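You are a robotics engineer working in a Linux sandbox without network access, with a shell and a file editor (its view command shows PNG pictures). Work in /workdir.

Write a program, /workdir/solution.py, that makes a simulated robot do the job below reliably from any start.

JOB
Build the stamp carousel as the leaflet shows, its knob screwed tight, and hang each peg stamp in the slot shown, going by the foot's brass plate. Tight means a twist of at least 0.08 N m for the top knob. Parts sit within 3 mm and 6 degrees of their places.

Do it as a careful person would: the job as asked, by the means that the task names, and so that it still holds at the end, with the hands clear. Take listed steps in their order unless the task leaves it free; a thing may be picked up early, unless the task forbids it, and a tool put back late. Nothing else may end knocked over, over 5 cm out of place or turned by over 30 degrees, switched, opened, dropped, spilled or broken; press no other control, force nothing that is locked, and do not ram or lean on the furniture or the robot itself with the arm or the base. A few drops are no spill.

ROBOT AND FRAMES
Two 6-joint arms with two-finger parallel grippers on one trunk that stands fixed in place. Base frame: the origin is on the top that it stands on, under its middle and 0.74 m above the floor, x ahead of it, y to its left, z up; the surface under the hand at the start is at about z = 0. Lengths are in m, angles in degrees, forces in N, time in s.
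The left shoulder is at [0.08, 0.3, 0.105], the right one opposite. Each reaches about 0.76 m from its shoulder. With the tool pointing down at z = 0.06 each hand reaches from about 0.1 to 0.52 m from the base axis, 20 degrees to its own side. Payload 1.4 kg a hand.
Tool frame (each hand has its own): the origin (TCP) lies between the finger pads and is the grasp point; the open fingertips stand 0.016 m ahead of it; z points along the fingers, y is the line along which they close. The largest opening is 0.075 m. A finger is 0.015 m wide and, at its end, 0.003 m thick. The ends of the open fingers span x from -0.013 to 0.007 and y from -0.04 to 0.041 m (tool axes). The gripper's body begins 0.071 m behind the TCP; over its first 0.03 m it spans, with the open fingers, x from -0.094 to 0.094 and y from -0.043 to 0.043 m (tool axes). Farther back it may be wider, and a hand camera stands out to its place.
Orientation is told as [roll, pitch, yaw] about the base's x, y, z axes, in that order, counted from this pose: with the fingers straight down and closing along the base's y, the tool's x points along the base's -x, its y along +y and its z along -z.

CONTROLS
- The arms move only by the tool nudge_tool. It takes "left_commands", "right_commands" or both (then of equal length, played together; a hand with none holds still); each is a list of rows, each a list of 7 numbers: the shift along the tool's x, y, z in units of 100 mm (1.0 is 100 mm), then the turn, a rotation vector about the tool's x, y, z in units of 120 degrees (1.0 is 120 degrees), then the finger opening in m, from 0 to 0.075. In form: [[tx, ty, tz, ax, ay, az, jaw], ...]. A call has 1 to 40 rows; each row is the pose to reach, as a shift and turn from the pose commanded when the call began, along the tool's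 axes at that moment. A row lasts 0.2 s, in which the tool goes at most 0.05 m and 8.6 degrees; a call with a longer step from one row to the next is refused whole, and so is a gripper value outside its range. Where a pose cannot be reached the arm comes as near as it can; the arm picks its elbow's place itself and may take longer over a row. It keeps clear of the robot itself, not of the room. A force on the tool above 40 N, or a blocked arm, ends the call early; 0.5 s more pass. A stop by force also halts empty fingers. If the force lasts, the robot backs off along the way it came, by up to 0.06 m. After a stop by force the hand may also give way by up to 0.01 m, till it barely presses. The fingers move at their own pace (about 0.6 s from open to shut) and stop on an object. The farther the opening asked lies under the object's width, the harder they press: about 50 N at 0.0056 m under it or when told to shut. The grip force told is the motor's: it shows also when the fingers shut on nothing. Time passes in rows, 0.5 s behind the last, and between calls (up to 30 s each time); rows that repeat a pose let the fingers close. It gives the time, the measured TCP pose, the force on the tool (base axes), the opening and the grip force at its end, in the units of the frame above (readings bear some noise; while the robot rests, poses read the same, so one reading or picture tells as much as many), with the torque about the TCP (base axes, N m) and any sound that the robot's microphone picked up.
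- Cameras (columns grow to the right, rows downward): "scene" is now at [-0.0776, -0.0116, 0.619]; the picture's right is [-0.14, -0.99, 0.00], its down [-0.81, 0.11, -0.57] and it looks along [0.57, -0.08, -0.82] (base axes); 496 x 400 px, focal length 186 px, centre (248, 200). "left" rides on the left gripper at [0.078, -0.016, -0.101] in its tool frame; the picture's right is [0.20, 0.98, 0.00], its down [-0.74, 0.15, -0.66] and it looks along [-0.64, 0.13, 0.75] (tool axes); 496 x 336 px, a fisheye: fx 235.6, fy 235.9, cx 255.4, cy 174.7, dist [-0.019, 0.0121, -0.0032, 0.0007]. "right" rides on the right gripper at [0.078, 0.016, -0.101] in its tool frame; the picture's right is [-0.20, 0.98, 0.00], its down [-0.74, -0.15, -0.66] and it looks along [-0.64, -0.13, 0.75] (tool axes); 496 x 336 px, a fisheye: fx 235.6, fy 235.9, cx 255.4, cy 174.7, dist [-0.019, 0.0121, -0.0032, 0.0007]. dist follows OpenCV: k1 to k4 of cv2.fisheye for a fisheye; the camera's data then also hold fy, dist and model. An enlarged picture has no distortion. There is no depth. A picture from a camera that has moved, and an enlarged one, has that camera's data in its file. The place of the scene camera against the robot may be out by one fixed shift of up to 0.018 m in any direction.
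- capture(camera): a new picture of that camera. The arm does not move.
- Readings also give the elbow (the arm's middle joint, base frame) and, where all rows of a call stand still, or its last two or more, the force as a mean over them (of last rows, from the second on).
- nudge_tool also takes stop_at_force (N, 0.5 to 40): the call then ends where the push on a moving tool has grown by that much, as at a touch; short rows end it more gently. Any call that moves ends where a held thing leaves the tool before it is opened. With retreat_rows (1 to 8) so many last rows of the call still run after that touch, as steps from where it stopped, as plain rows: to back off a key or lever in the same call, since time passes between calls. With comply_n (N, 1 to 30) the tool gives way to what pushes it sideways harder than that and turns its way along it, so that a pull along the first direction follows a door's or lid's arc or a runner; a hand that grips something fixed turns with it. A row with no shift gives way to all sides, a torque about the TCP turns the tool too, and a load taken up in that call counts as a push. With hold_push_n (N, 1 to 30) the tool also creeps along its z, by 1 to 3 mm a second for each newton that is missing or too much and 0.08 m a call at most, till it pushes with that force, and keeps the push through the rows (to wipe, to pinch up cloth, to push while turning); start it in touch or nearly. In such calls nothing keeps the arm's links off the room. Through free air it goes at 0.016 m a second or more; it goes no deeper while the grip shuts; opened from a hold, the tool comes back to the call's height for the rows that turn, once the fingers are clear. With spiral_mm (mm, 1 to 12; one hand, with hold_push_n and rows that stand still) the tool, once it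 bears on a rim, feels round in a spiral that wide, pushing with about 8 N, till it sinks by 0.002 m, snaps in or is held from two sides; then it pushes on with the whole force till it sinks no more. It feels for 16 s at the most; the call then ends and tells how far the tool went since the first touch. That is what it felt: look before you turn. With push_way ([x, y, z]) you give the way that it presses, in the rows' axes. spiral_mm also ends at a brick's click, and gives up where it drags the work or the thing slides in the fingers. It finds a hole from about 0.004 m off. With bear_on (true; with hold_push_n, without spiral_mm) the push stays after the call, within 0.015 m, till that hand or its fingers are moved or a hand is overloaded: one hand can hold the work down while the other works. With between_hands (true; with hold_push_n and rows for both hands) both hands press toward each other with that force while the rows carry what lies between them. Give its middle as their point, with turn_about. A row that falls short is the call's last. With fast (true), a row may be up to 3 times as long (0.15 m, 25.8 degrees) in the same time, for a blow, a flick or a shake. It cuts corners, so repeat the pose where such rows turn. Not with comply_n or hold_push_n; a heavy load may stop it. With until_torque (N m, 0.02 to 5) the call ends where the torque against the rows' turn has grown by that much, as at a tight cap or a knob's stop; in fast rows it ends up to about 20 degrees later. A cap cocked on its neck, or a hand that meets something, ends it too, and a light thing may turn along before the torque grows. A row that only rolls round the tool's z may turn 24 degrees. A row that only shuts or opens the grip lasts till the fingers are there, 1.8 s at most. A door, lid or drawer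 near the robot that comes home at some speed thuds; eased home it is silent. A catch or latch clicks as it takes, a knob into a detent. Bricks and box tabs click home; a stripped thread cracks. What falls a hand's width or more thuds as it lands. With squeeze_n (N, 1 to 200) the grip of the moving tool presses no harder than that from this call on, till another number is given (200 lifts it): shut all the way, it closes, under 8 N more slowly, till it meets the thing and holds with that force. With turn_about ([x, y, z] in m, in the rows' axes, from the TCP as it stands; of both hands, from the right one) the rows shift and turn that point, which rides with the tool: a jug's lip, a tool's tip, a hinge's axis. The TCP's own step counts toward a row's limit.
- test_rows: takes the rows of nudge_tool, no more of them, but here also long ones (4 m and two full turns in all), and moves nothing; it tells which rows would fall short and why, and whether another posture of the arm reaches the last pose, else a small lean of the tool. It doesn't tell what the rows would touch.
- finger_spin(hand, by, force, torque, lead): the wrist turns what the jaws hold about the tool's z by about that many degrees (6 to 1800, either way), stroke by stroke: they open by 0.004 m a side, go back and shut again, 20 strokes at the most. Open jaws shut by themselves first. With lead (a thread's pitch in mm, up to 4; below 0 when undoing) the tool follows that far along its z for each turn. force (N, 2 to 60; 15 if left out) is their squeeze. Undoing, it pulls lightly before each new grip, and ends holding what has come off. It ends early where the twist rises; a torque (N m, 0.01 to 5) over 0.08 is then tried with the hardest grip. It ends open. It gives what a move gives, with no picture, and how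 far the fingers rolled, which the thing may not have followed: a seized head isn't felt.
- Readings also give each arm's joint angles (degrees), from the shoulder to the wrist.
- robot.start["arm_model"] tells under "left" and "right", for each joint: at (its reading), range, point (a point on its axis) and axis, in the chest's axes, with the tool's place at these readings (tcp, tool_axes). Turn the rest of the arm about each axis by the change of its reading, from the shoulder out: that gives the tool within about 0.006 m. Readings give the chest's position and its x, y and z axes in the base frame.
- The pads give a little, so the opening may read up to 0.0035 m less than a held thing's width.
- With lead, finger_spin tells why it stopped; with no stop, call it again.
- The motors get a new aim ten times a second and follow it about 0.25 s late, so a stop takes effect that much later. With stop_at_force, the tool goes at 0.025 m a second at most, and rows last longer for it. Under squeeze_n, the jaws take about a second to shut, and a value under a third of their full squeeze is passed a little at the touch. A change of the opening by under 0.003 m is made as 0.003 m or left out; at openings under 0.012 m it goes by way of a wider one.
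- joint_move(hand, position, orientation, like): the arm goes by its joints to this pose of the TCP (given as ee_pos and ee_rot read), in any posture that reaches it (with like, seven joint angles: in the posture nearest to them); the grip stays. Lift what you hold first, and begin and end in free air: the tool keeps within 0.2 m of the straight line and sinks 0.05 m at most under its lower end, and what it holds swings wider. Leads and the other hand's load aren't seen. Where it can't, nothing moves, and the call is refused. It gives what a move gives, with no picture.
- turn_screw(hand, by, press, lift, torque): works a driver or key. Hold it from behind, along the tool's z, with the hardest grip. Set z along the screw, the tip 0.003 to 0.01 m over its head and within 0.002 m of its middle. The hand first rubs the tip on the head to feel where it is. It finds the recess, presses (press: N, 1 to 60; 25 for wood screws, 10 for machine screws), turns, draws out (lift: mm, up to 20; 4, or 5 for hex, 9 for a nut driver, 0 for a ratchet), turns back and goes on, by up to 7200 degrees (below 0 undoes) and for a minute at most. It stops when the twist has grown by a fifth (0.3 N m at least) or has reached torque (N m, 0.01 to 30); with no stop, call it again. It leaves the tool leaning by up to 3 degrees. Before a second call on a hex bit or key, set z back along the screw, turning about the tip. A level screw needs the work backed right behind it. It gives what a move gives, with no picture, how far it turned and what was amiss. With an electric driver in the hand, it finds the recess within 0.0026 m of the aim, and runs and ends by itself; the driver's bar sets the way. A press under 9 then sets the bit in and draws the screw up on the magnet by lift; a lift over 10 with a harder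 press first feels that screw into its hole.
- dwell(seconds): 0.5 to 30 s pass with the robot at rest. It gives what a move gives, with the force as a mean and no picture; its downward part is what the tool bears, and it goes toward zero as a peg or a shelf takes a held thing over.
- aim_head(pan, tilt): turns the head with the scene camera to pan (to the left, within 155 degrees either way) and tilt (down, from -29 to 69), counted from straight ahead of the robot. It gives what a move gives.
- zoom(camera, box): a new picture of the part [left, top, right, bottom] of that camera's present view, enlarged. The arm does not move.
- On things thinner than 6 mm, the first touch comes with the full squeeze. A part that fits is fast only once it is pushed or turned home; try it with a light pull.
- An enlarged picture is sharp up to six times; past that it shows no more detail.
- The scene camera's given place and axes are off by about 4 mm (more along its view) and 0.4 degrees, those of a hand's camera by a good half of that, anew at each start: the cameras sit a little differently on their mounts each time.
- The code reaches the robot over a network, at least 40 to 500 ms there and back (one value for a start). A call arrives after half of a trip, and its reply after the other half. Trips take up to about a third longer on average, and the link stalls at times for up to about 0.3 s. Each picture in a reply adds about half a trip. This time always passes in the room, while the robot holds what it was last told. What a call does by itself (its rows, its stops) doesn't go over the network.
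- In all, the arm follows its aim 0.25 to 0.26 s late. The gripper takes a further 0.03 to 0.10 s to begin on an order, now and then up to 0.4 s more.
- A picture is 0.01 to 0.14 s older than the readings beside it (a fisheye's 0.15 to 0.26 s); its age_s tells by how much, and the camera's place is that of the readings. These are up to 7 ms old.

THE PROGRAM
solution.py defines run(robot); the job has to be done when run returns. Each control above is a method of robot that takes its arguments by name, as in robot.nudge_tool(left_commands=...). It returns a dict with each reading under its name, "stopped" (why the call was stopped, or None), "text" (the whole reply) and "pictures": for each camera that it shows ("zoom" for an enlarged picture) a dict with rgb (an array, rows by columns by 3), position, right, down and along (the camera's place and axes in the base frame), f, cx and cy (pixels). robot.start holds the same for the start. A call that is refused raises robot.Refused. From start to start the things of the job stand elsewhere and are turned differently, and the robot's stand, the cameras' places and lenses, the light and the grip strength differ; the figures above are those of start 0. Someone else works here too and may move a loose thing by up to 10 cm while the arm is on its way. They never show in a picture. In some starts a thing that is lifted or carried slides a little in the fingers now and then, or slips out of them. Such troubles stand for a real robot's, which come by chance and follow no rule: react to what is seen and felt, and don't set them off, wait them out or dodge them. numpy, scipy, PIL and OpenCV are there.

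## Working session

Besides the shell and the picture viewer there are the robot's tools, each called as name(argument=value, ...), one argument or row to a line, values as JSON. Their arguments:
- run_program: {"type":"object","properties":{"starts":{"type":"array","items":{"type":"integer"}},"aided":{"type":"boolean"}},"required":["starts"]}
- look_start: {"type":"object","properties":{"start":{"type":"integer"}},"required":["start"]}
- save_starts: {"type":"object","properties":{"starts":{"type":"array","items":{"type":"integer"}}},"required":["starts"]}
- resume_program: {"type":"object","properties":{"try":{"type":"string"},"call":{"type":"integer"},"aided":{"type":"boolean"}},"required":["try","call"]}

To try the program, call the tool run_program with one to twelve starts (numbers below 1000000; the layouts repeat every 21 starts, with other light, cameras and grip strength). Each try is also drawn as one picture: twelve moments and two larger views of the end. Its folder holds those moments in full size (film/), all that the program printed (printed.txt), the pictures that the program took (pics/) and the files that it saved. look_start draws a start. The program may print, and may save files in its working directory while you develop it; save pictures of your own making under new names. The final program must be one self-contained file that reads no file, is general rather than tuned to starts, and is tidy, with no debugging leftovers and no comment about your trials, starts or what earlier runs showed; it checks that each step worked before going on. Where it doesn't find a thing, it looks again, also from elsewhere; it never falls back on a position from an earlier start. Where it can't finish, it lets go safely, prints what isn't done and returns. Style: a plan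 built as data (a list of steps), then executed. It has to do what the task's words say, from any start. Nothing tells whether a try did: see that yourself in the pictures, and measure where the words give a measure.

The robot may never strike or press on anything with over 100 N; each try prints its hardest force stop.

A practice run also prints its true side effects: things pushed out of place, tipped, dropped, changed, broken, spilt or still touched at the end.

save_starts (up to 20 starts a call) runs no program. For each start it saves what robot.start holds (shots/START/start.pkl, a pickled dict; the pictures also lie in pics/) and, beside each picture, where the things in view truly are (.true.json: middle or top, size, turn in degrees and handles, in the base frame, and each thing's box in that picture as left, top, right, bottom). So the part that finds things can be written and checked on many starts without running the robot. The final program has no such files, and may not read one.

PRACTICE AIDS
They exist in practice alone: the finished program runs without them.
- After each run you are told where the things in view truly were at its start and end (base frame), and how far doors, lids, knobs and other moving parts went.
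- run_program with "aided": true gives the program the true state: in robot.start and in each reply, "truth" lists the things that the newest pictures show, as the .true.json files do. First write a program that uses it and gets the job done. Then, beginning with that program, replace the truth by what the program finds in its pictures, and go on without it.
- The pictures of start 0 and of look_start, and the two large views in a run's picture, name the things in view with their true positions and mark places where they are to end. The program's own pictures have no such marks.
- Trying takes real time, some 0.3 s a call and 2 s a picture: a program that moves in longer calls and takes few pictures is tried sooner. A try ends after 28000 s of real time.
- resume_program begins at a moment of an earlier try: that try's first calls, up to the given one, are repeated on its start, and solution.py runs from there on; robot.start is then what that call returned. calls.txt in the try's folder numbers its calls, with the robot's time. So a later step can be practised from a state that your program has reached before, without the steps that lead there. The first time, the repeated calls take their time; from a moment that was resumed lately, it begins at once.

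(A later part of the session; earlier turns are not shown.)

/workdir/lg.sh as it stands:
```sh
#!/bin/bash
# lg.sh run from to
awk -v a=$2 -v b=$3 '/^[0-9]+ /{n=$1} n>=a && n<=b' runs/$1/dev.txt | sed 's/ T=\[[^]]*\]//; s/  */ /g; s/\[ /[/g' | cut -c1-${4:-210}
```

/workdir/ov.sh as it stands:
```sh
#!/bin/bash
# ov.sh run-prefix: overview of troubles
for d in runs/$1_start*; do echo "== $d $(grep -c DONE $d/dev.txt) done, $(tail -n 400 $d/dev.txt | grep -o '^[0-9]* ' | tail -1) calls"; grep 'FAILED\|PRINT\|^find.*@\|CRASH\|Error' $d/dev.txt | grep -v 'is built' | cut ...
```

run_program(
  starts=[24,25,26,27,28,29,31,35,36,37,39,42],
)

```text
start 24: the program ran to its end; ended at 1143 s after 569 calls; force stops 0; side effects: tidy rack b was pushed out of place; picture: runs/030_start24/film.png
truly, at the start (base frame, m): carousel foot middle [0.34, 0.037, 0.073], turned -91.0 degrees; brass collar middle [0.497, 0.301, 0.004], turned 155.0 degrees; spindle sleeve middle [0.415, 0.201, 0.018], turned -160.0 degrees; large slotted wheel middle [0.419, -0.228, 0.009], turned -90.0 degrees; spindle sleeve middle [0.498, 0.11, 0.018], turned 154.0 degrees; small slotted wheel middle [0.171, 0.001, 0.009], turned -73.0 degrees; brass collar middle [0.467, 0.173, 0.004], turned -169.0 degrees; large red peg stamp middle [0.167, 0.112, 0.027], turned -165.0 degrees; large orange peg stamp middle [0.265, 0.173, 0.027], turned 179.0 degrees; large yellow peg stamp middle [0.223, 0.298, 0.027], turned 163.0 degrees; large green peg stamp middle [0.445, 0.014, 0.027], turned 171.0 degrees; large teal peg stamp middle [0.218, 0.132, 0.027], turned 168.0 degrees; large blue peg stamp middle [0.364, 0.224, 0.027], turned 164.0 degrees; large purple peg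 stamp middle [0.356, 0.133, 0.027], turned 176.0 degrees; large pink peg stamp middle [0.427, 0.278, 0.027], turned -177.0 degrees; small white peg stamp middle [0.25, -0.161, 0.024], turned -174.0 degrees
truly, at the end (base frame, m): carousel foot middle [0.34, 0.037, 0.073], turned -91.0 degrees; brass collar middle [0.58, 0.282, 0.004], turned -137.0 degrees; large slotted wheel middle [0.341, 0.038, 0.065], turned -91.0 degrees; small slotted wheel middle [0.34, 0.038, 0.119], turned -92.0 degrees; large red peg stamp middle [0.28, 0.014, 0.053], turned 135.0 degrees; large orange peg stamp middle [0.315, -0.022, 0.053], turned 175.0 degrees; large yellow peg stamp middle [0.365, -0.023, 0.053], turned 74.0 degrees; large green peg stamp middle [0.401, 0.012, 0.053], turned 158.0 degrees; large teal peg stamp middle [0.401, 0.061, 0.053], turned -161.0 degrees; large blue peg stamp middle [0.367, 0.098, 0.053], turned 71.0 degrees; large purple peg stamp middle [0.316, 0.098, 0.053], turned -152.0 degrees; large pink peg stamp middle [0.281, 0.064, 0.053], turned 160.0 degrees; small white peg stamp middle [0.303, 0.04, 0.11], turned -106.0 degrees; small black peg stamp middle [0.339, 0.0, 0.11], turned -21.0 degrees; small grey peg stamp middle [0.377, 0.036, 0.11], turned -104.0 degrees; small brown peg stamp middle [0.342, 0.075, 0.11], turned -112.0 degrees
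the upper collar: collar1 not found in its place
the upper collar: collar1 not found in its place
the upper collar: collar1 is not under the hand
the upper collar: collar1 is not under the hand
the upper collar: collar1 is not under the hand
the upper collar: collar1 is not under the hand
the upper collar: a part is not found
the upper collar: a part is not found
Not done: the upper collar, the knob

start 25: the program ran to its end; ended at 1138 s after 510 calls; force stops 0; side effects: none; picture: runs/030_start25/film.png
truly, at the start (base frame, m): carousel foot middle [0.325, 0.025, 0.073], turned -86.0 degrees; brass collar middle [0.478, 0.172, 0.004], turned 171.0 degrees; spindle sleeve middle [0.371, 0.136, 0.018], turned -178.0 degrees; large slotted wheel middle [0.42, -0.197, 0.009], turned -90.0 degrees; spindle sleeve middle [0.499, -0.027, 0.018], turned -145.0 degrees; small slotted wheel middle [0.162, -0.057, 0.009], turned -119.0 degrees; brass collar middle [0.444, 0.233, 0.004], turned 150.0 degrees; large red peg stamp middle [0.212, 0.076, 0.027], turned 154.0 degrees; large orange peg stamp middle [0.208, 0.14, 0.027], turned 165.0 degrees; large yellow peg stamp middle [0.207, 0.255, 0.027], turned -155.0 degrees; large green peg stamp middle [0.462, 0.049, 0.027], turned 146.0 degrees; large teal peg stamp middle [0.264, 0.149, 0.027], turned -176.0 degrees; large blue peg stamp middle [0.356, 0.192, 0.027], turned 179.0 degrees; large purple peg stamp middle [0.284, 0.214, 0.027], turned 147.0 degrees; large pink peg stamp middle [0.335, 0.29, 0.027], turned 161.0 degrees; small white peg stamp middle [0.249, -0.161, 0.024], turned -156.0 degrees
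truly, at the end (base frame, m): carousel foot middle [0.325, 0.025, 0.073], turned -86.0 degrees; large slotted wheel middle [0.325, 0.025, 0.065], turned -86.0 degrees; small slotted wheel middle [0.162, -0.057, 0.009], turned -119.0 degrees; brass collar middle [0.444, 0.233, 0.004], turned 150.0 degrees; large red peg stamp middle [0.267, -0.005, 0.053], turned 110.0 degrees; large orange peg stamp middle [0.305, -0.037, 0.053], turned 167.0 degrees; large yellow peg stamp middle [0.355, -0.033, 0.053], turned 132.0 degrees; large green peg stamp middle [0.387, 0.005, 0.053], turned 169.0 degrees; large teal peg stamp middle [0.383, 0.055, 0.053], turned -153.0 degrees; large blue peg stamp middle [0.345, 0.087, 0.053], turned 101.0 degrees; large purple peg stamp middle [0.295, 0.083, 0.053], turned 104.0 degrees; large pink peg stamp middle [0.263, 0.045, 0.053], turned 142.0 degrees; small white peg stamp middle [0.249, -0.161, 0.024], turned -156.0 degrees; small black peg stamp middle [0.182, -0.196, 0.024], turned 167.0 degrees; small grey peg stamp middle [0.298, -0.21, 0.024], turned -179.0 degrees; small brown peg stamp middle [0.242, -0.248, 0.024], turned -145.0 degrees
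the upper sleeve: sleeve2 has slipped out of the fingers
the upper sleeve: a part is not found
the upper sleeve: sleeve2 is not under the hand
the upper sleeve: a part is not found
the upper sleeve: a part is not found
the upper sleeve: a part is not found
the upper sleeve: a part is not found
the upper sleeve: a part is not found
Not done: the upper sleeve, the small wheel, the small white stamp, the small black stamp, the small grey stamp, the small brown stamp, the upper collar, the knob

start 26: the program ran to its end; ended at 1321 s after 610 calls; force stops 0; side effects: none; picture: runs/030_start26/film.png
truly, at the start (base frame, m): carousel foot middle [0.326, 0.022, 0.073], turned -84.0 degrees; brass collar middle [0.461, 0.22, 0.004], turned -179.0 degrees; spindle sleeve middle [0.427, 0.17, 0.018], turned 175.0 degrees; large slotted wheel middle [0.425, -0.188, 0.009], turned -95.0 degrees; spindle sleeve middle [0.492, 0.007, 0.018], turned 157.0 degrees; small slotted wheel middle [0.167, -0.051, 0.009], turned -99.0 degrees; brass collar middle [0.391, 0.243, 0.004], turned -146.0 degrees; large red peg stamp middle [0.204, 0.071, 0.027], turned 145.0 degrees; large orange peg stamp middle [0.259, 0.191, 0.027], turned -153.0 degrees; large yellow peg stamp middle [0.171, 0.176, 0.027], turned -177.0 degrees; large green peg stamp middle [0.344, 0.125, 0.027], turned -174.0 degrees; large teal peg stamp middle [0.249, 0.14, 0.027], turned -176.0 degrees; large blue peg stamp middle [0.338, 0.232, 0.027], turned 160.0 degrees; large purple peg stamp middle [0.341, 0.179, 0.027], turned -161.0 degrees; large pink peg stamp middle [0.229, 0.298, 0.027], turned 155.0 degrees; small white peg stamp middle [0.218, -0.151, 0.024], turned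 -172.0 degrees
truly, at the end (base frame, m): carousel foot middle [0.326, 0.022, 0.073], turned -86.0 degrees; brass collar middle [0.326, 0.023, 0.132], turned 147.0 degrees; large slotted wheel middle [0.327, 0.022, 0.065], turned -85.0 degrees; small slotted wheel middle [0.326, 0.022, 0.119], turned -85.0 degrees; large red peg stamp middle [0.268, -0.007, 0.053], turned 103.0 degrees; large orange peg stamp middle [0.307, -0.04, 0.053], turned 148.0 degrees; large yellow peg stamp middle [0.357, -0.036, 0.053], turned -159.0 degrees; large green peg stamp middle [0.389, 0.003, 0.053], turned -83.0 degrees; large teal peg stamp middle [0.385, 0.052, 0.053], turned -138.0 degrees; large blue peg stamp middle [0.346, 0.084, 0.053], turned 73.0 degrees; large purple peg stamp middle [0.298, 0.081, 0.053], turned 157.0 degrees; large pink peg stamp middle [0.265, 0.042, 0.053], turned 108.0 degrees; small white peg stamp middle [0.289, 0.02, 0.109], turned -177.0 degrees; small black peg stamp middle [0.329, -0.015, 0.109], turned -39.0 degrees; small grey peg stamp middle [0.363, 0.026, 0.109], turned -128.0 degrees; small brown peg stamp middle [0.323, 0.06, 0.109], turned 162.0 degrees
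the large wheel: lwheel not found in its place
the large red stamp: red needs a second look
the small black stamp: black has slipped out of the fingers
The carousel is built.

start 27: the program ran to its end; ended at 1084 s after 579 calls; force stops 0; side effects: none; picture: runs/030_start27/film.png
truly, at the start (base frame, m): carousel foot middle [0.32, 0.022, 0.073], turned -101.0 degrees; brass collar middle [0.462, 0.242, 0.004], turned -169.0 degrees; spindle sleeve middle [0.436, 0.138, 0.018], turned 166.0 degrees; large slotted wheel middle [0.414, -0.198, 0.009], turned -87.0 degrees; spindle sleeve middle [0.497, 0.005, 0.018], turned 162.0 degrees; small slotted wheel middle [0.156, 0.004, 0.009], turned -77.0 degrees; brass collar middle [0.397, 0.262, 0.004], turned 173.0 degrees; large red peg stamp middle [0.253, 0.18, 0.027], turned -150.0 degrees; large orange peg stamp middle [0.389, 0.215, 0.027], turned -175.0 degrees; large yellow peg stamp middle [0.199, 0.257, 0.027], turned -151.0 degrees; large green peg stamp middle [0.346, 0.122, 0.027], turned 167.0 degrees; large teal peg stamp middle [0.196, 0.11, 0.027], turned -171.0 degrees; large blue peg stamp middle [0.332, 0.189, 0.027], turned -143.0 degrees; large purple peg stamp middle [0.145, 0.135, 0.027], turned 164.0 degrees; large pink peg stamp middle [0.286, 0.28, 0.027], turned -163.0 degrees; small white peg stamp middle [0.168, -0.197, 0.024], turned 163.0 degrees
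truly, at the end (base frame, m): carousel foot middle [0.32, 0.022, 0.073], turned -101.0 degrees; brass collar middle [0.32, 0.022, 0.132], turned 139.0 degrees; large slotted wheel middle [0.32, 0.022, 0.065], turned -10.0 degrees; small slotted wheel middle [0.32, 0.022, 0.119], turned -101.0 degrees; large red peg stamp middle [0.256, 0.007, 0.053], turned -108.0 degrees; large orange peg stamp middle [0.285, -0.034, 0.053], turned 93.0 degrees; large yellow peg stamp middle [0.335, -0.042, 0.053], turned 120.0 degrees; large green peg stamp middle [0.375, -0.013, 0.053], turned -103.0 degrees; large teal peg stamp middle [0.383, 0.036, 0.053], turned -141.0 degrees; large blue peg stamp middle [0.354, 0.077, 0.053], turned 100.0 degrees; large purple peg stamp middle [0.305, 0.085, 0.053], turned 129.0 degrees; large pink peg stamp middle [0.265, 0.057, 0.053], turned 165.0 degrees; small white peg stamp middle [0.284, 0.029, 0.109], turned -129.0 degrees; small black peg stamp middle [0.312, -0.015, 0.109], turned -61.0 degrees; small grey peg stamp middle [0.357, 0.014, 0.109], turned -81.0 degrees; small brown peg stamp middle [0.327, 0.058, 0.109], turned 146.0 degrees
the large green stamp: blue not found in its place
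The carousel is built.

start 28: the program ran to its end; ended at 951 s after 572 calls; force stops 0; side effects: none; picture: runs/030_start28/film.png
truly, at the start (base frame, m): carousel foot middle [0.297, 0.026, 0.073], turned -76.0 degrees; brass collar middle [0.486, 0.19, 0.004], turned 165.0 degrees; spindle sleeve middle [0.416, 0.141, 0.018], turned 174.0 degrees; large slotted wheel middle [0.417, -0.175, 0.009], turned -96.0 degrees; spindle sleeve middle [0.506, 0.049, 0.018], turned -159.0 degrees; small slotted wheel middle [0.231, -0.129, 0.009], turned -83.0 degrees; brass collar middle [0.435, 0.227, 0.004], turned -150.0 degrees; large red peg stamp middle [0.176, 0.141, 0.027], turned 146.0 degrees; large orange peg stamp middle [0.25, 0.179, 0.027], turned 156.0 degrees; large yellow peg stamp middle [0.156, 0.199, 0.027], turned 175.0 degrees; large green peg stamp middle [0.339, 0.132, 0.027], turned -177.0 degrees; large teal peg stamp middle [0.403, 0.048, 0.027], turned 177.0 degrees; large blue peg stamp middle [0.317, 0.224, 0.027], turned -163.0 degrees; large purple peg stamp middle [0.23, 0.259, 0.027], turned 164.0 degrees; large pink peg stamp middle [0.317, 0.28, 0.027], turned -176.0 degrees; small white peg stamp middle [0.171, -0.22, 0.024], turned 154.0 degrees
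truly, at the end (base frame, m): carousel foot middle [0.297, 0.026, 0.073], turned -76.0 degrees; brass collar middle [0.297, 0.026, 0.132], turned 149.0 degrees; large slotted wheel middle [0.297, 0.026, 0.065], turned -76.0 degrees; small slotted wheel middle [0.296, 0.026, 0.119], turned -76.0 degrees; large red peg stamp middle [0.245, -0.014, 0.053], turned 112.0 degrees; large orange peg stamp middle [0.288, -0.039, 0.053], turned 106.0 degrees; large yellow peg stamp middle [0.336, -0.026, 0.053], turned 141.0 degrees; large green peg stamp middle [0.361, 0.016, 0.053], turned -114.0 degrees; large blue peg stamp middle [0.306, 0.09, 0.053], turned 109.0 degrees; large purple peg stamp middle [0.258, 0.078, 0.053], turned 102.0 degrees; large pink peg stamp middle [0.232, 0.036, 0.053], turned 166.0 degrees; small white peg stamp middle [0.26, 0.017, 0.109], turned 178.0 degrees; small black peg stamp middle [0.305, -0.01, 0.109], turned -58.0 degrees; small grey peg stamp middle [0.332, 0.034, 0.109], turned -121.0 degrees; small brown peg stamp middle [0.287, 0.062, 0.109], turned -60.0 degrees; top knob middle [0.297, 0.026, 0.148], turned -117.0 degrees
The carousel is built.

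start 29: the program ran to its end; ended at 1879 s after 906 calls; force stops 0; side effects: none; picture: runs/030_start29/film.png
truly, at the start (base frame, m): carousel foot middle [0.353, 0.012, 0.073], turned -90.0 degrees; brass collar middle [0.496, 0.29, 0.004], turned -152.0 degrees; spindle sleeve middle [0.374, 0.12, 0.018], turned -159.0 degrees; large slotted wheel middle [0.423, -0.201, 0.009], turned -98.0 degrees; spindle sleeve middle [0.371, 0.169, 0.018], turned -178.0 degrees; small slotted wheel middle [0.193, -0.058, 0.009], turned -77.0 degrees; brass collar middle [0.476, 0.181, 0.004], turned 160.0 degrees; large red peg stamp middle [0.211, 0.194, 0.027], turned 176.0 degrees; large orange peg stamp middle [0.356, 0.249, 0.027], turned 169.0 degrees; large yellow peg stamp middle [0.15, 0.164, 0.027], turned 150.0 degrees; large green peg stamp middle [0.22, 0.082, 0.027], turned 143.0 degrees; large teal peg stamp middle [0.274, 0.187, 0.027], turned 155.0 degrees; large blue peg stamp middle [0.208, 0.142, 0.027], turned -179.0 degrees; large purple peg stamp middle [0.253, 0.282, 0.027], turned -142.0 degrees; large pink peg stamp middle [0.409, 0.213, 0.027], turned -161.0 degrees; small white peg stamp middle [0.267, -0.176, 0.024], turned 177.0 degrees
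truly, at the end (base frame, m): carousel foot middle [0.353, 0.012, 0.073], turned -90.0 degrees; brass collar middle [0.352, 0.012, 0.132], turned 146.0 degrees; large slotted wheel middle [0.353, 0.011, 0.065], turned -91.0 degrees; spindle sleeve middle [0.352, 0.011, 0.092], turned 162.0 degrees; small slotted wheel middle [0.352, 0.012, 0.119], turned -90.0 degrees; large red peg stamp middle [0.292, -0.012, 0.053], turned -163.0 degrees; large orange peg stamp middle [0.328, -0.049, 0.053], turned 76.0 degrees; large yellow peg stamp middle [0.377, -0.049, 0.053], turned 173.0 degrees; large green peg stamp middle [0.413, -0.014, 0.053], turned 84.0 degrees; large teal peg stamp middle [0.414, 0.035, 0.053], turned 177.0 degrees; large blue peg stamp middle [0.379, 0.071, 0.053], turned 128.0 degrees; large purple peg stamp middle [0.328, 0.072, 0.053], turned 132.0 degrees; large pink peg stamp middle [0.293, 0.038, 0.053], turned -174.0 degrees; small white peg stamp middle [0.315, 0.012, 0.109], turned 158.0 degrees; small black peg stamp middle [0.351, -0.025, 0.109], turned -133.0 degrees; small grey peg stamp middle [0.39, 0.011, 0.109], turned -171.0 degrees
making room: knob has slipped out of the fingers
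making room: a part is not found
making room: a part is not found
making room: a part is not found
making room: a part is not found
making room: a part is not found
making room: a part is not found
making room: a part is not found
the knob: a part is not found
the knob: a part is not found
the knob: a part is not found
the knob: a part is not found
the knob: a part is not found
the knob: a part is not found
the knob: a part is not found
the knob: a part is not found
Not done: the knob

start 31: the program ran to its end; ended at 1120 s after 611 calls; force stops 0; side effects: none; picture: runs/030_start31/film.png
truly, at the start (base frame, m): carousel foot middle [0.316, 0.014, 0.073], turned -82.0 degrees; brass collar middle [0.471, 0.193, 0.004], turned -172.0 degrees; spindle sleeve middle [0.394, 0.187, 0.018], turned -172.0 degrees; large slotted wheel middle [0.418, -0.178, 0.009], turned -86.0 degrees; spindle sleeve middle [0.346, 0.189, 0.018], turned -179.0 degrees; small slotted wheel middle [0.169, -0.058, 0.009], turned -108.0 degrees; brass collar middle [0.423, 0.237, 0.004], turned -153.0 degrees; large red peg stamp middle [0.154, 0.118, 0.027], turned 177.0 degrees; large orange peg stamp middle [0.336, 0.234, 0.027], turned -174.0 degrees; large yellow peg stamp middle [0.173, 0.215, 0.027], turned -163.0 degrees; large green peg stamp middle [0.358, 0.13, 0.027], turned 149.0 degrees; large teal peg stamp middle [0.252, 0.115, 0.027], turned -156.0 degrees; large blue peg stamp middle [0.198, 0.057, 0.027], turned -172.0 degrees; large purple peg stamp middle [0.227, 0.251, 0.027], turned 162.0 degrees; large pink peg stamp middle [0.237, 0.171, 0.027], turned -145.0 degrees; small white peg stamp middle [0.266, -0.216, 0.024], turned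 168.0 degrees
truly, at the end (base frame, m): carousel foot middle [0.317, 0.015, 0.073], turned -84.0 degrees; large slotted wheel middle [0.317, 0.015, 0.065], turned -84.0 degrees; small slotted wheel middle [0.317, 0.015, 0.119], turned -84.0 degrees; brass collar middle [0.317, 0.015, 0.132], turned 90.0 degrees; large red peg stamp middle [0.26, -0.017, 0.053], turned 126.0 degrees; large orange peg stamp middle [0.299, -0.048, 0.053], turned 119.0 degrees; large yellow peg stamp middle [0.349, -0.043, 0.053], turned 145.0 degrees; large green peg stamp middle [0.38, -0.003, 0.053], turned 173.0 degrees; large teal peg stamp middle [0.374, 0.046, 0.053], turned -106.0 degrees; large blue peg stamp middle [0.335, 0.078, 0.053], turned 142.0 degrees; large purple peg stamp middle [0.286, 0.073, 0.053], turned 92.0 degrees; large pink peg stamp middle [0.254, 0.033, 0.053], turned -132.0 degrees; small white peg stamp middle [0.28, 0.011, 0.109], turned 165.0 degrees; small black peg stamp middle [0.321, -0.022, 0.109], turned -109.0 degrees; small grey peg stamp middle [0.355, 0.019, 0.109], turned -150.0 degrees; small brown peg stamp middle [0.313, 0.052, 0.109], turned -93.0 degrees
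the upper collar: collar1 has slipped out of the fingers
the knob: knob not found in its place
The carousel is built.

start 35: the program ran to its end; ended at 1000 s after 579 calls; force stops 0; side effects: none; picture: runs/030_start35/film.png
truly, at the start (base frame, m): carousel foot middle [0.335, 0.033, 0.073], turned -99.0 degrees; brass collar middle [0.497, 0.277, 0.004], turned -175.0 degrees; spindle sleeve middle [0.504, 0.073, 0.018], turned -168.0 degrees; large slotted wheel middle [0.424, -0.253, 0.009], turned -89.0 degrees; spindle sleeve middle [0.461, 0.06, 0.018], turned -143.0 degrees; small slotted wheel middle [0.159, 0.002, 0.009], turned -51.0 degrees; brass collar middle [0.49, 0.224, 0.004], turned 176.0 degrees; large red peg stamp middle [0.224, 0.125, 0.027], turned 178.0 degrees; large orange peg stamp middle [0.397, 0.211, 0.027], turned 153.0 degrees; large yellow peg stamp middle [0.173, 0.28, 0.027], turned -170.0 degrees; large green peg stamp middle [0.342, 0.134, 0.027], turned -147.0 degrees; large teal peg stamp middle [0.275, 0.143, 0.027], turned -160.0 degrees; large blue peg stamp middle [0.34, 0.225, 0.027], turned 145.0 degrees; large purple peg stamp middle [0.261, 0.228, 0.027], turned -178.0 degrees; large pink peg stamp middle [0.294, 0.296, 0.027], turned -150.0 degrees; small white peg stamp middle [0.388, -0.139, 0.024], turned -157.0 degrees
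truly, at the end (base frame, m): carousel foot middle [0.335, 0.033, 0.073], turned -99.0 degrees; brass collar middle [0.334, 0.033, 0.132], turned 133.0 degrees; large slotted wheel middle [0.334, 0.033, 0.065], turned -9.0 degrees; small slotted wheel middle [0.334, 0.033, 0.119], turned -9.0 degrees; large red peg stamp middle [0.271, 0.017, 0.053], turned 122.0 degrees; large orange peg stamp middle [0.3, -0.023, 0.053], turned 60.0 degrees; large yellow peg stamp middle [0.35, -0.031, 0.053], turned 113.0 degrees; large green peg stamp middle [0.39, -0.001, 0.053], turned -79.0 degrees; large teal peg stamp middle [0.398, 0.048, 0.053], turned -145.0 degrees; large blue peg stamp middle [0.369, 0.088, 0.053], turned -176.0 degrees; large purple peg stamp middle [0.319, 0.096, 0.053], turned 116.0 degrees; large pink peg stamp middle [0.279, 0.067, 0.053], turned 179.0 degrees; small white peg stamp middle [0.298, 0.039, 0.109], turned 175.0 degrees; small black peg stamp middle [0.328, -0.004, 0.109], turned -94.0 degrees; small grey peg stamp middle [0.371, 0.027, 0.109], turned -174.0 degrees; small brown peg stamp middle [0.34, 0.07, 0.109], turned 178.0 degrees
The carousel is built.

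start 36: the program ran to its end; ended at 1203 s after 580 calls; force stops 0; side effects: none; picture: runs/030_start36/film.png
truly, at the start (base frame, m): carousel foot middle [0.337, 0.031, 0.073], turned -75.0 degrees; brass collar middle [0.497, 0.271, 0.004], turned -141.0 degrees; spindle sleeve middle [0.435, 0.173, 0.018], turned 160.0 degrees; large slotted wheel middle [0.423, -0.218, 0.009], turned -86.0 degrees; spindle sleeve middle [0.468, 0.03, 0.018], turned 143.0 degrees; small slotted wheel middle [0.147, -0.015, 0.009], turned -125.0 degrees; brass collar middle [0.402, 0.268, 0.004], turned -161.0 degrees; large red peg stamp middle [0.204, 0.129, 0.027], turned 161.0 degrees; large orange peg stamp middle [0.38, 0.216, 0.027], turned 155.0 degrees; large yellow peg stamp middle [0.188, 0.232, 0.027], turned 164.0 degrees; large green peg stamp middle [0.346, 0.134, 0.027], turned 174.0 degrees; large teal peg stamp middle [0.279, 0.143, 0.027], turned 174.0 degrees; large blue peg stamp middle [0.329, 0.229, 0.027], turned 180.0 degrees; large purple peg stamp middle [0.136, 0.203, 0.027], turned 152.0 degrees; large pink peg stamp middle [0.257, 0.283, 0.027], turned 159.0 degrees; small white peg stamp middle [0.155, -0.166, 0.024], turned 172.0 degrees
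truly, at the end (base frame, m): carousel foot middle [0.337, 0.031, 0.073], turned -75.0 degrees; brass collar middle [0.337, 0.03, 0.132], turned -175.0 degrees; large slotted wheel middle [0.338, 0.03, 0.065], turned -75.0 degrees; small slotted wheel middle [0.337, 0.03, 0.119], turned -75.0 degrees; large red peg stamp middle [0.286, -0.009, 0.053], turned 127.0 degrees; large orange peg stamp middle [0.329, -0.035, 0.053], turned 96.0 degrees; large yellow peg stamp middle [0.378, -0.021, 0.053], turned 111.0 degrees; large green peg stamp middle [0.403, 0.022, 0.053], turned -95.0 degrees; large blue peg stamp middle [0.347, 0.095, 0.053], turned 102.0 degrees; large purple peg stamp middle [0.298, 0.082, 0.053], turned 120.0 degrees; large pink peg stamp middle [0.273, 0.039, 0.053], turned 142.0 degrees; small white peg stamp middle [0.301, 0.021, 0.109], turned 177.0 degrees; small black peg stamp middle [0.346, -0.006, 0.109], turned -126.0 degrees; small grey peg stamp middle [0.373, 0.04, 0.109], turned -91.0 degrees; small brown peg stamp middle [0.327, 0.066, 0.109], turned 146.0 degrees; top knob middle [0.337, 0.031, 0.148], turned -160.0 degrees
the upper sleeve: sleeve1 not found in its place
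The carousel is built.

start 37: the program ran to its end; ended at 1261 s after 624 calls; force stops 0; side effects: none; picture: runs/030_start37/film.png
truly, at the start (base frame, m): carousel foot middle [0.328, 0.027, 0.073], turned -84.0 degrees; brass collar middle [0.518, 0.264, 0.004], turned -169.0 degrees; spindle sleeve middle [0.354, 0.193, 0.018], turned -179.0 degrees; large slotted wheel middle [0.419, -0.179, 0.009], turned -86.0 degrees; spindle sleeve middle [0.498, -0.01, 0.018], turned 155.0 degrees; small slotted wheel middle [0.199, -0.114, 0.009], turned -83.0 degrees; brass collar middle [0.492, 0.122, 0.004], turned -170.0 degrees; large red peg stamp middle [0.248, 0.193, 0.027], turned -154.0 degrees; large orange peg stamp middle [0.419, 0.209, 0.027], turned -160.0 degrees; large yellow peg stamp middle [0.364, 0.241, 0.027], turned -164.0 degrees; large green peg stamp middle [0.442, 0.03, 0.027], turned 174.0 degrees; large teal peg stamp middle [0.295, 0.13, 0.027], turned 149.0 degrees; large blue peg stamp middle [0.368, 0.123, 0.027], turned 158.0 degrees; large purple peg stamp middle [0.261, 0.26, 0.027], turned -144.0 degrees; large pink peg stamp middle [0.194, 0.252, 0.027], turned -173.0 degrees; small white peg stamp middle [0.265, -0.204, 0.024], turned 165.0 degrees
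truly, at the end (base frame, m): carousel foot middle [0.328, 0.027, 0.073], turned -84.0 degrees; brass collar middle [0.329, 0.027, 0.132], turned 146.0 degrees; large slotted wheel middle [0.328, 0.027, 0.065], turned -84.0 degrees; spindle sleeve middle [0.329, 0.027, 0.092], turned 171.0 degrees; small slotted wheel middle [0.328, 0.027, 0.119], turned -84.0 degrees; large red peg stamp middle [0.271, -0.004, 0.053], turned -116.0 degrees; large orange peg stamp middle [0.31, -0.036, 0.053], turned 133.0 degrees; large yellow peg stamp middle [0.36, -0.031, 0.053], turned 154.0 degrees; large green peg stamp middle [0.391, 0.008, 0.053], turned -103.0 degrees; large blue peg stamp middle [0.348, 0.089, 0.053], turned 172.0 degrees; large purple peg stamp middle [0.298, 0.084, 0.053], turned 145.0 degrees; large pink peg stamp middle [0.266, 0.045, 0.053], turned 13.0 degrees; small white peg stamp middle [0.291, 0.023, 0.109], turned 161.0 degrees; small black peg stamp middle [0.332, -0.01, 0.109], turned -50.0 degrees; small grey peg stamp middle [0.366, 0.031, 0.109], turned -115.0 degrees; small brown peg stamp middle [0.324, 0.064, 0.109], turned -161.0 degrees
the large pink stamp: pink has slipped out of the fingers
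the large pink stamp: there is no clear way
the large pink stamp: the arm fell short of a pose
the large pink stamp: the arm fell short of a pose
The carousel is built.

start 39: the program ran to its end; ended at 1258 s after 584 calls; force stops 0; side effects: none; picture: runs/030_start39/film.png
truly, at the start (base frame, m): carousel foot middle [0.313, 0.013, 0.073], turned -85.0 degrees; brass collar middle [0.397, 0.287, 0.004], turned 174.0 degrees; spindle sleeve middle [0.431, 0.19, 0.018], turned 171.0 degrees; large slotted wheel middle [0.417, -0.216, 0.009], turned -100.0 degrees; spindle sleeve middle [0.484, 0.068, 0.018], turned 149.0 degrees; small slotted wheel middle [0.153, -0.064, 0.009], turned -109.0 degrees; brass collar middle [0.483, 0.166, 0.004], turned -161.0 degrees; large red peg stamp middle [0.164, 0.092, 0.027], turned -151.0 degrees; large orange peg stamp middle [0.377, 0.219, 0.027], turned -179.0 degrees; large yellow peg stamp middle [0.189, 0.291, 0.027], turned 168.0 degrees; large green peg stamp middle [0.331, 0.119, 0.027], turned 161.0 degrees; large teal peg stamp middle [0.179, 0.039, 0.027], turned -161.0 degrees; large blue peg stamp middle [0.265, 0.13, 0.027], turned 164.0 degrees; large purple peg stamp middle [0.214, 0.211, 0.027], turned 148.0 degrees; large pink peg stamp middle [0.468, 0.249, 0.027], turned 154.0 degrees; small white peg stamp middle [0.287, -0.235, 0.024], turned 170.0 degrees
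truly, at the end (base frame, m): carousel foot middle [0.313, 0.013, 0.073], turned -85.0 degrees; brass collar middle [0.313, 0.013, 0.132], turned 121.0 degrees; large slotted wheel middle [0.313, 0.013, 0.065], turned -85.0 degrees; small slotted wheel middle [0.313, 0.013, 0.119], turned -85.0 degrees; large red peg stamp middle [0.255, -0.018, 0.053], turned 156.0 degrees; large orange peg stamp middle [0.293, -0.049, 0.053], turned 103.0 degrees; large yellow peg stamp middle [0.343, -0.045, 0.053], turned 45.0 degrees; large green peg stamp middle [0.375, -0.007, 0.053], turned -116.0 degrees; large teal peg stamp middle [0.371, 0.043, 0.053], turned -103.0 degrees; large blue peg stamp middle [0.332, 0.075, 0.053], turned 97.0 degrees; large purple peg stamp middle [0.283, 0.071, 0.053], turned 86.0 degrees; large pink peg stamp middle [0.251, 0.033, 0.053], turned 147.0 degrees; small white peg stamp middle [0.276, 0.009, 0.109], turned 157.0 degrees; small black peg stamp middle [0.316, -0.024, 0.109], turned -85.0 degrees; small grey peg stamp middle [0.35, 0.016, 0.109], turned -93.0 degrees; small brown peg stamp middle [0.31, 0.05, 0.109], turned -170.0 degrees
The carousel is built.

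start 42: the program ran to its end; ended at 1109 s after 607 calls; force stops 0; side effects: none; picture: runs/030_start42/film.png
truly, at the start (base frame, m): carousel foot middle [0.327, 0.029, 0.073], turned -89.0 degrees; brass collar middle [0.494, 0.284, 0.004], turned -178.0 degrees; spindle sleeve middle [0.445, 0.148, 0.018], turned -152.0 degrees; large slotted wheel middle [0.417, -0.214, 0.009], turned -84.0 degrees; spindle sleeve middle [0.414, 0.102, 0.018], turned 164.0 degrees; small slotted wheel middle [0.175, -0.101, 0.009], turned -64.0 degrees; brass collar middle [0.399, 0.263, 0.004], turned -164.0 degrees; large red peg stamp middle [0.181, 0.091, 0.027], turned -163.0 degrees; large orange peg stamp middle [0.335, 0.23, 0.027], turned -166.0 degrees; large yellow peg stamp middle [0.191, 0.216, 0.027], turned -179.0 degrees; large green peg stamp middle [0.34, 0.122, 0.027], turned -167.0 degrees; large teal peg stamp middle [0.273, 0.153, 0.027], turned -179.0 degrees; large blue peg stamp middle [0.352, 0.177, 0.027], turned 171.0 degrees; large purple peg stamp middle [0.275, 0.259, 0.027], turned 169.0 degrees; large pink peg stamp middle [0.33, 0.279, 0.027], turned 178.0 degrees; small white peg stamp middle [0.286, -0.186, 0.024], turned 172.0 degrees
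truly, at the end (base frame, m): carousel foot middle [0.327, 0.029, 0.073], turned -89.0 degrees; brass collar middle [0.327, 0.029, 0.132], turned 132.0 degrees; large slotted wheel middle [0.327, 0.029, 0.065], turned -89.0 degrees; small slotted wheel middle [0.327, 0.029, 0.119], turned 1.0 degrees; large red peg stamp middle [0.268, 0.002, 0.053], turned 151.0 degrees; large orange peg stamp middle [0.304, -0.032, 0.053], turned 113.0 degrees; large yellow peg stamp middle [0.354, -0.031, 0.053], turned 124.0 degrees; large green peg stamp middle [0.388, 0.005, 0.053], turned -147.0 degrees; large teal peg stamp middle [0.387, 0.055, 0.053], turned -155.0 degrees; large blue peg stamp middle [0.35, 0.09, 0.053], turned 90.0 degrees; large purple peg stamp middle [0.301, 0.088, 0.053], turned 103.0 degrees; large pink peg stamp middle [0.266, 0.053, 0.053], turned 157.0 degrees; small white peg stamp middle [0.289, 0.029, 0.109], turned 164.0 degrees; small black peg stamp middle [0.326, -0.009, 0.109], turned -127.0 degrees; small grey peg stamp middle [0.364, 0.029, 0.109], turned -133.0 degrees; small brown peg stamp middle [0.325, 0.066, 0.109], turned -159.0 degrees
the lower collar: collar1 is not under the hand
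The carousel is built.
```

```bash
cd /workdir; ./ov.sh 030 200 | head -120; grep -n "CHECKPOINT" runs/030_start24/dev.txt | tail -5
```

```text
== runs/030_start24 17 done, 568  calls
find left collar1:1.00@[492.3 295.3   0. ][0. 0. 1.]
PRINT the upper collar: collar1 not found in its place
find left collar1:0.96@[497.4 283.3   0. ][0. 0. 1.]
PRINT the upper collar: collar1 not found in its place
find left collar1:0.99@[498.  283.5   0. ][0. 0. 1.]
PRINT the upper collar: collar1 is not under the hand
find scene collar1:0.89@[517.9 284.3   0. ][0. 0. 1.]
PRINT the upper collar: collar1 is not under the hand
find scene collar1:0.84@[521.2 284.1   0. ][0. 0. 1.]
PRINT the upper collar: collar1 is not under the hand
find scene collar1:0.87@[522.6 283.9   0. ][0. 0. 1.]
PRINT the upper collar: collar1 is not under the hand
PRINT the upper collar: a part is not found
PRINT the upper collar: a part is not found
FAILED the upper collar calls 105 real 363 cpu 110
PRINT Not done: the upper collar, the knob
== runs/030_start25 11 done, 509  calls
PRINT the upper sleeve: sleeve2 has slipped out of the fingers
PRINT the upper sleeve: a part is not found
find left sleeve2:0.69@[267.3  71.1  10.3][-0.2 -1.   0. ]
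PRINT the upper sleeve: sleeve2 is not under the hand
PRINT the upper sleeve: a part is not found
PRINT the upper sleeve: a part is not found
PRINT the upper sleeve: a part is not found
PRINT the upper sleeve: a part is not found
PRINT the upper sleeve: a part is not found
FAILED the upper sleeve calls 193 real 675 cpu 271
PRINT Not done: the upper sleeve, the small wheel, the small white stamp, the small black stamp, the small grey stamp, the small brown stamp, the upper collar, the knob
== runs/030_start26 19 done, 608  calls
find right lwheel:1.00@[ 447.1 -277.5    0. ][0. 0. 1.]
PRINT the large wheel: lwheel not found in its place
PRINT the large red stamp: red needs a second look
PRINT the small black stamp: black has slipped out of the fingers
find scene black:1.00@[ 343.7 -309.5    0. ][0. 0. 1.]
find right black:1.00@[ 343.7 -309.8    0. ][0. 0. 1.]
== runs/030_start27 19 done, 577  calls
find left blue:1.00@[438.  180.4   0. ][0. 0. 1.]
PRINT the large green stamp: blue not found in its place
find left blue:0.98@[437.5 180.3   0. ][0. 0. 1.]
== runs/030_start28 19 done, 570  calls
== runs/030_start29 18 done, 905  calls
PRINT making room: knob has slipped out of the fingers
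PRINT making room: a part is not found
PRINT making room: a part is not found
PRINT making room: a part is not found
PRINT making room: a part is not found
PRINT making room: a part is not found
PRINT making room: a part is not found
PRINT making room: a part is not found
PRINT the knob: a part is not found
PRINT the knob: a part is not found
PRINT the knob: a part is not found
PRINT the knob: a part is not found
PRINT the knob: a part is not found
PRINT the knob: a part is not found
PRINT the knob: a part is not found
PRINT the knob: a part is not found
FAILED the knob calls 197 real 555 cpu 270
PRINT Not done: the knob
== runs/030_start31 19 done, 609  calls
PRINT the upper collar: collar1 has slipped out of the fingers
find scene collar1:1.00@[431.4 241.5   0. ][0. 0. 1.]
find left collar1:0.95@[431.2 241.8   0. ][0. 0. 1.]
find right knob:1.00@[ 390.9 -332.2    0. ][0. 0. 1.]
PRINT the knob: knob not found in its place
find right knob:0.90@[ 391.5 -332.2    0. ][0. 0. 1.]
== runs/030_start35 19 done, 577  calls
== runs/030_start36 19 done, 578  calls
find left sleeve1:1.00@[504.5 182.9   0. ][0. 0. 1.]
PRINT the upper sleeve: sleeve1 not found in its place
find left sleeve1:0.85@[503.8 183.1   0. ][0. 0. 1.]
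== runs/030_start37 19 done, 622  calls
PRINT the large pink stamp: pink has slipped out of the fingers
find scene pink:0.93@[255.3 256.6  15.5][ 0.9  0.4 -0.1]
find left pink:0.88@[254.9 256.5  15.5][ 0.9  0.4 -0.1]
PRINT the large pink stamp: there is no clear way
PRINT the large pink stamp: the arm fell short of a pose
PRINT the large pink stamp: the arm fell short of a pose
== runs/030_start39 19 done, 582  calls
== runs/030_start42 19 done, 605  calls
PRINT the lower collar: collar1 is not under the hand
find scene collar1:1.00@[442.5 229.8   0. ][0. 0. 1.]
find left collar1:0.96@[442.5 229.7   0. ][0. 0. 1.]
442:CHECKPOINT 409 the small grey stamp
466:CHECKPOINT 431 the small black stamp
470:CHECKPOINT 434 the inspection
592:CHECKPOINT 540 the upper collar
628:CHECKPOINT 569 clearing the hands
```

View /workdir/runs/030_start24/film.png

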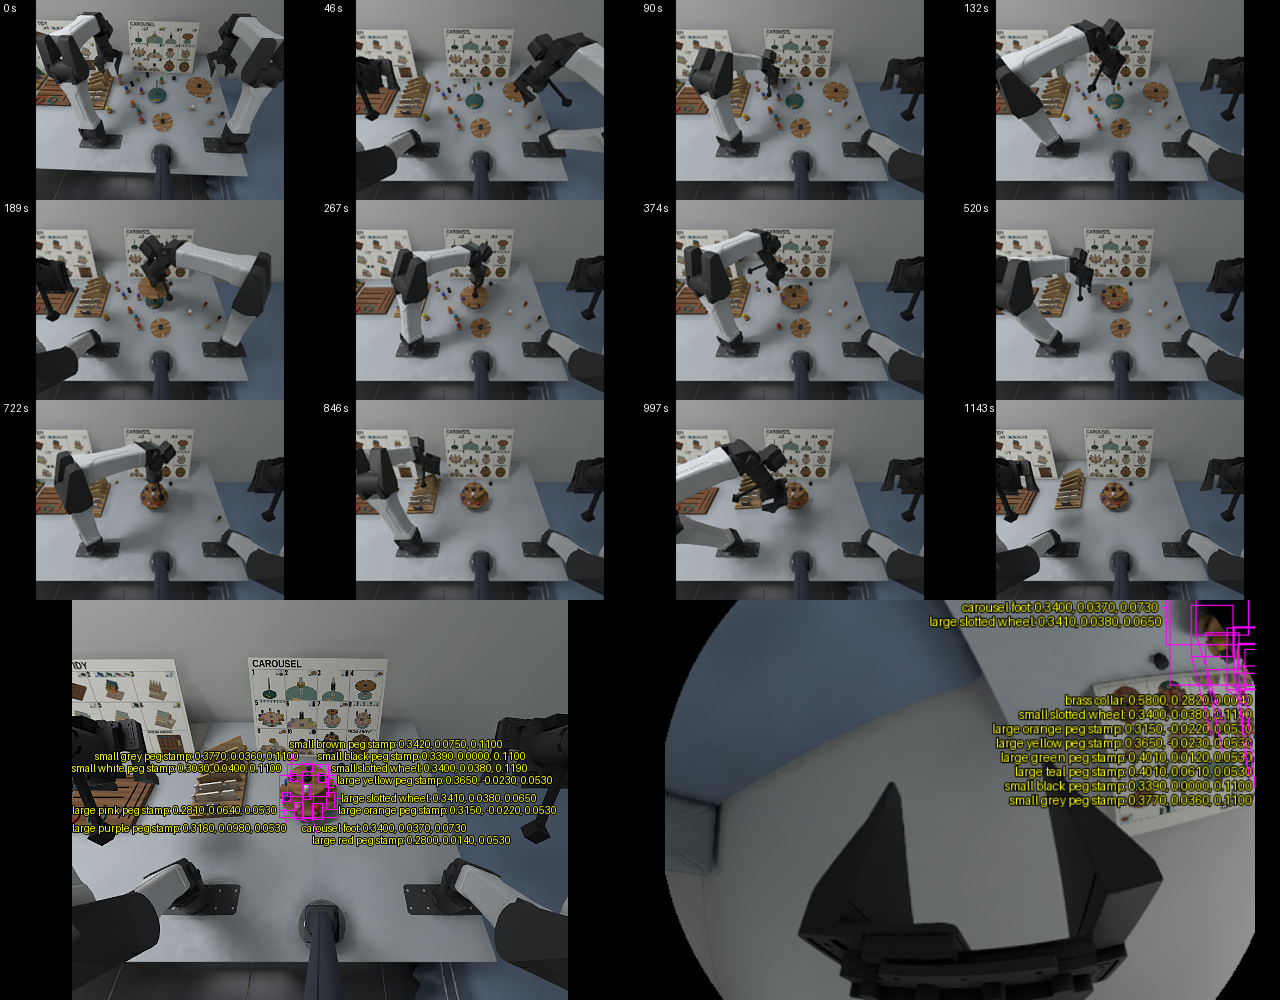

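```bash
cd /workdir && ./lg.sh 030_start24 432 540 190 | grep -v "see scene\|^find scene collar1:0.[0-5]" | head -90
```

```text
432 move right 17 t=776.7 at=[220.6 -358. 249.6] miss=[-1.1 -1.4 -0.3 -0.3 0.4 -0.5] w=25.8 F=[0.9, 0.1, 1.0] 
END the inspection calls 2 real 4 cpu 0
CHECKPOINT 434 the inspection
===== collar1 left tilt 34 spin 10 cost 4.4/0.4 at [500.6 297.7 0. ] out [0. 0. 0.]
435 move left 16 t=782.8 at=[514.1 310.2 101.8] miss=[-20.9 -14.1 -25.1 -4. 6.9 -0.9] w=40.9 F=[-6.4, 0.0, 19.0] 
436 see left full n=5 low=collar1:0.33/17! dtool=[0. 0. 0. 0. 0. 0.]
find left collar1:1.00@[492.3 295.3 0. ][0. 0. 1.]
PRINT the upper collar: collar1 not found in its place
437 move left 15 t=790.0 at=[473.2 284.5 55.6] miss=[19.1 11.1 22.8 3.1 -6.1 0.7] w=74.8 F=[-1.6, -0.1, 0.3] 
438 see left full n=5 low=collar1:0.22/21! dtool=[0. 0. 0. 0. 0. 0.]
find left collar1:0.96@[497.4 283.3 0. ][0. 0. 1.]
PRINT the upper collar: collar1 not found in its place
439 move left 12 t=796.4 at=[462.9 255.3 75.6] miss=[3.9 2.3 3. 0.8 -1.1 0.1] w=74.8 F=[1.7, -0.1, 0.6] 
440 see left full n=22 low= dtool=[-0.3 0.1 0. 0. 0. 0. ]
find left collar1:0.99@[498. 283.5 0. ][0. 0. 1.]
===== collar1 left tilt 38 spin 50 cost 6.1/1.4 at [498. 283.5 0. ] out [0. 0. 0.]
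442 move left 9 t=801.2 at=[485.2 276.5 74.4] miss=[7.7 0.8 1.1 0.4 -1.8 0.3] w=41.3 F=[-0.4, -0.1, 1.4] 
443 see left full n=21 low= dtool=[-1. 0.5 0. 0.1 0.1 0. ]
444 move left 7 t=803.8 at=[496.3 275.3 34. ] miss=[-2.4 1.4 -0.2 0. -0.2 0.3] w=41.3 F=[-0.5, 0.1, 0.1] 
445 see left zoom n=11 low=collar1:0.15/72 dtool=[0. 0. 0. 0. 0. 0.]
PRINT the upper collar: collar1 is not under the hand
446 move left 8 t=806.7 at=[497.7 275.6 74. ] miss=[-4.1 1.1 1.8 0.3 0.7 -0.2] w=41.3 F=[0.0, 0.4, -1.3] 
447 move left 16 t=810.7 at=[227. 360.3 248.9] miss=[-6.5 -0.5 1. -0. 0.6 -0.4] w=41.3 F=[0.3, -0.9, 0.1] 
find scene collar1:0.89@[517.9 284.3 0. ][0. 0. 1.]
===== collar1 left tilt 38 spin 350 cost 7.7/3.1 at [517.9 284.3 0. ] out [0. 0. 0.]
454 move left 16 t=820.6 at=[507.2 287.2 77. ] miss=[2.6 -1.4 -1.1 -0.2 0.7 0.1] w=41.3 F=[-0.7, 0.7, -0.9] 
455 see left full n=0 low=collar1:0.00/13 dtool=[0. 0. 0. 0. 0. 0.]
456 move left 7 t=823.4 at=[513.7 286.6 49.5] miss=[-4. -0.9 -15.5 -0.4 2.1 0.1] w=41.5 F=[-2.3, 2.8, 28.1] 
457 see left zoom n=0 low=collar1:0.00/53 dtool=[0. 0. 0. 0. 0. 0.]
PRINT the upper collar: collar1 is not under the hand
458 move left 8 t=826.3 at=[510. 284.3 74.8] miss=[-0.2 1.4 1. 0.3 -0.1 0.4] w=41.3 F=[-0.8, 0.7, -0.4] 
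459 move left 17 t=830.5 at=[220.6 358.9 251. ] miss=[-0.6 1.2 -1. 0.2 -0.2 0.1] w=41.3 F=[0.9, 0.4, 0.9] 
find scene collar1:0.84@[521.2 284.1 0. ][0. 0. 1.]
===== collar1 left tilt 38 spin 340 cost 12.4/7.8 at [521.2 284.1 0. ] out [0. 0. 0.]
466 move left 17 t=840.5 at=[512.8 285.6 77.2] miss=[0.7 1.2 -1.4 0.1 0.5 -0.1] w=41.3 F=[-0.1, 0.5, 0.3] 
467 see left full n=0 low=collar1:0.00/13 dtool=[0. 0. 0. 0. 0. 0.]
468 move left 7 t=843.1 at=[513.8 288.8 43.8] miss=[-0.4 -1.9 -9.8 -0.5 0.8 -0.9] w=41.5 F=[-5.1, -0.5, 25.2] 
469 see left zoom n=0 low=collar1:0.00/53 dtool=[0. 0. 0. 0. 0. 0.]
PRINT the upper collar: collar1 is not under the hand
470 move left 8 t=846.0 at=[512.4 287.2 72.4] miss=[1. -0.3 3.3 0.5 -0.5 -0. ] w=41.3 F=[-0.6, -0.5, -1.2] 
471 move left 17 t=850.2 at=[220. 356.9 251. ] miss=[0. 3.2 -1. 0.1 -0.3 0.5] w=41.3 F=[-0.2, -0.6, -0.6] 
find scene collar1:0.87@[522.6 283.9 0. ][0. 0. 1.]
===== collar1 left tilt 38 spin 20 cost 13.3/8.8 at [522.6 283.9 0. ] out [0. 0. 0.]
478 move left 17 t=860.2 at=[525. 281.8 84.5] miss=[-10.2 -0.9 -8.7 -0.2 2.7 -0.5] w=41.3 F=[1.2, 0.5, 6.0] 
479 see left full n=3 low=collar1:0.17/16 dtool=[0. 0. 0. 0. 0. 0.]
480 move left 8 t=863.1 at=[535.3 288.3 59.5] miss=[-20.7 -7.5 -25.4 -3.5 6.4 1.6] w=40.8 F=[-7.8, -1.1, 29.3] 
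481 see left zoom n=1 low=collar1:0.02/56 dtool=[0. 0. 0. 0. 0. 0.]
PRINT the upper collar: collar1 is not under the hand
482 move left 9 t=866.1 at=[511.5 281. 70.2] miss=[3.4 0.1 5.6 0.1 -0.8 0.1] w=41.3 F=[1.6, 0.5, 0.7] 
483 move left 17 t=870.4 at=[210. 359.3 239.7] miss=[9.8 0.7 10.4 0.3 -2.1 -0. ] w=41.3 F=[-0.6, -0.2, -0.3] 
490 move left 10 t=878.5 at=[238.2 219.2 190.2] miss=[1.8 0.8 -0.3 0.5 -1.1 -0. ] w=75.0 F=[-0.5, 0.0, 0.0] 
491 see left full n=82 low= dtool=[0. -0.2 0.9 -0.2 -0.2 0. ]
find left collar1:0.42
492 move left 8 t=885.3 at=[389.3 180.7 190.4] miss=[0.7 -0.5 -1.2 -0.3 -0.4 -0.2] w=75.0 F=[-0.9, 0.5, 0.1] 
493 see left full n=109 low= dtool=[0.1 0.1 1.1 -0.2 0. 0.1]
find left collar1:0.21
494 move left 15 t=893.8 at=[360.1 88.7 207.9] miss=[-0.2 1.2 0.9 0.3 -0.5 0.3] w=75.0 F=[-0.4, 1.4, 0.1] 
495 see left full n=105 low= dtool=[-0. -0.7 0.8 -0.1 -0. 0. ]
find left collar1:0.39
496 move left 8 t=900.2 at=[230.1 20.7 188.4] miss=[-0. -0.1 0.9 -0. -0.3 0.1] w=75.0 F=[-0.2, -2.0, 0.1] 
497 see left full n=133 low= dtool=[-0.3 -0.3 -0. 0.1 -0. 0. ]
find left collar1:0.42
498 move left 13 t=907.7 at=[208.4 120.2 181.6] miss=[2. 0.1 -1.6 0.2 0.1 -0.3] w=75.0 F=[0.2, -1.5, 0.8] 
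499 see left full n=106 low= dtool=[0.2 0.3 0.2 0.2 -0.2 0. ]
find left collar1:0.00
500 move left 15 t=913.9 at=[219.6 360.1 249.8] miss=[0.2 -0.3 0. -0. 0.1 0.1] w=75.0 F=[-0.2, -0.8, 0.3] 
501 move right 10 t=916.6 at=[237.9 -217.1 188.2] miss=[2.1 -2.9 1.7 -0.6 -0.2 0.2] w=75.0 F=[0.0, -0.6, 0.4] 
502 see right full n=52 low= dtool=[0.1 0.7 1.2 0.5 -0.2 0.1]
find right collar1:0.11
503 move right 8 t=923.4 at=[392.1 -182.8 189.8] miss=[-2.3 2.2 -0.8 -0.1 -0.1 0.1] w=75.0 F=[-0.6, 0.7, -1.4] 
504 see right full n=73 low=foot:0.58/13 dtool=[0.5 0.6 1.3 0.4 -0.1 -0. ]
find right collar1:0.21
505 move right 15 t=931.8 at=[358.8 -88.7 208.8] miss=[0.9 -1.8 -0.1 -0.3 -0.2 -0.3] w=75.0 F=[-0.1, -1.2, -0.8] 
506 see right full n=90 low= dtool=[-0.2 1.6 1.1 0.3 -0.1 0. ]
find right collar1:0.09
507 move right 8 t=938.1 at=[225.5 -20.5 189.9] miss=[5. -0.8 -0.8 0.3 -0. -0.1] w=75.0 F=[0.5, 0.4, 0.2] 
508 see right full n=135 low= dtool=[-0.7 0.4 -0.4 0. 0. 0.1]
find right collar1:0.40
509 move right 13 t=945.5 at=[214. -121. 181.] miss=[-3.4 0.5 -0.7 0. -0.1 0.2] w=75.0 F=[-1.1, 0.2, 0.2] 
510 see right full n=89 low= dtool=[0.3 -0.6 0.1 -0.2 -0.2 -0.2]
find right collar1:0.10
511 move right 15 t=954.4 at=[220.7 -360.3 249.3] miss=[-0.9 0.8 0.6 0.2 0.2 -0.2] w=75.0 F=[-0.3, -0.5, -0.1] 
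PRINT the upper collar: a part is not found
518 move left 10 t=963.5 at=[239.4 219.7 189. ] miss=[0.6 0.3 1. 0.4 -0.1 -0.1] w=75.0 F=[0.3, -0.3, 0.4] 
519 see left full n=83 low= dtool=[-0.2 -0.5 0.7 -0.2 -0.1 -0.1]
find left collar1:0.50
520 move left 8 t=971.6 at=[389.4 179.9 187.7] miss=[0.8 0.6 1.7 -0.3 -0.3 -0.4] w=75.0 F=[-1.3, 0.0, -0.5] 
521 see left full n=107 low= dtool=[-0. -0. 0.9 -0.1 -0. 0.1]
find left collar1:0.13
522 move left 15 t=981.2 at=[361.6 91.5 210.8] miss=[-1.6 -1.5 -1.8 0.3 0.2 0.5] w=75.0 F=[-0.1, 1.5, -0.3] 
```

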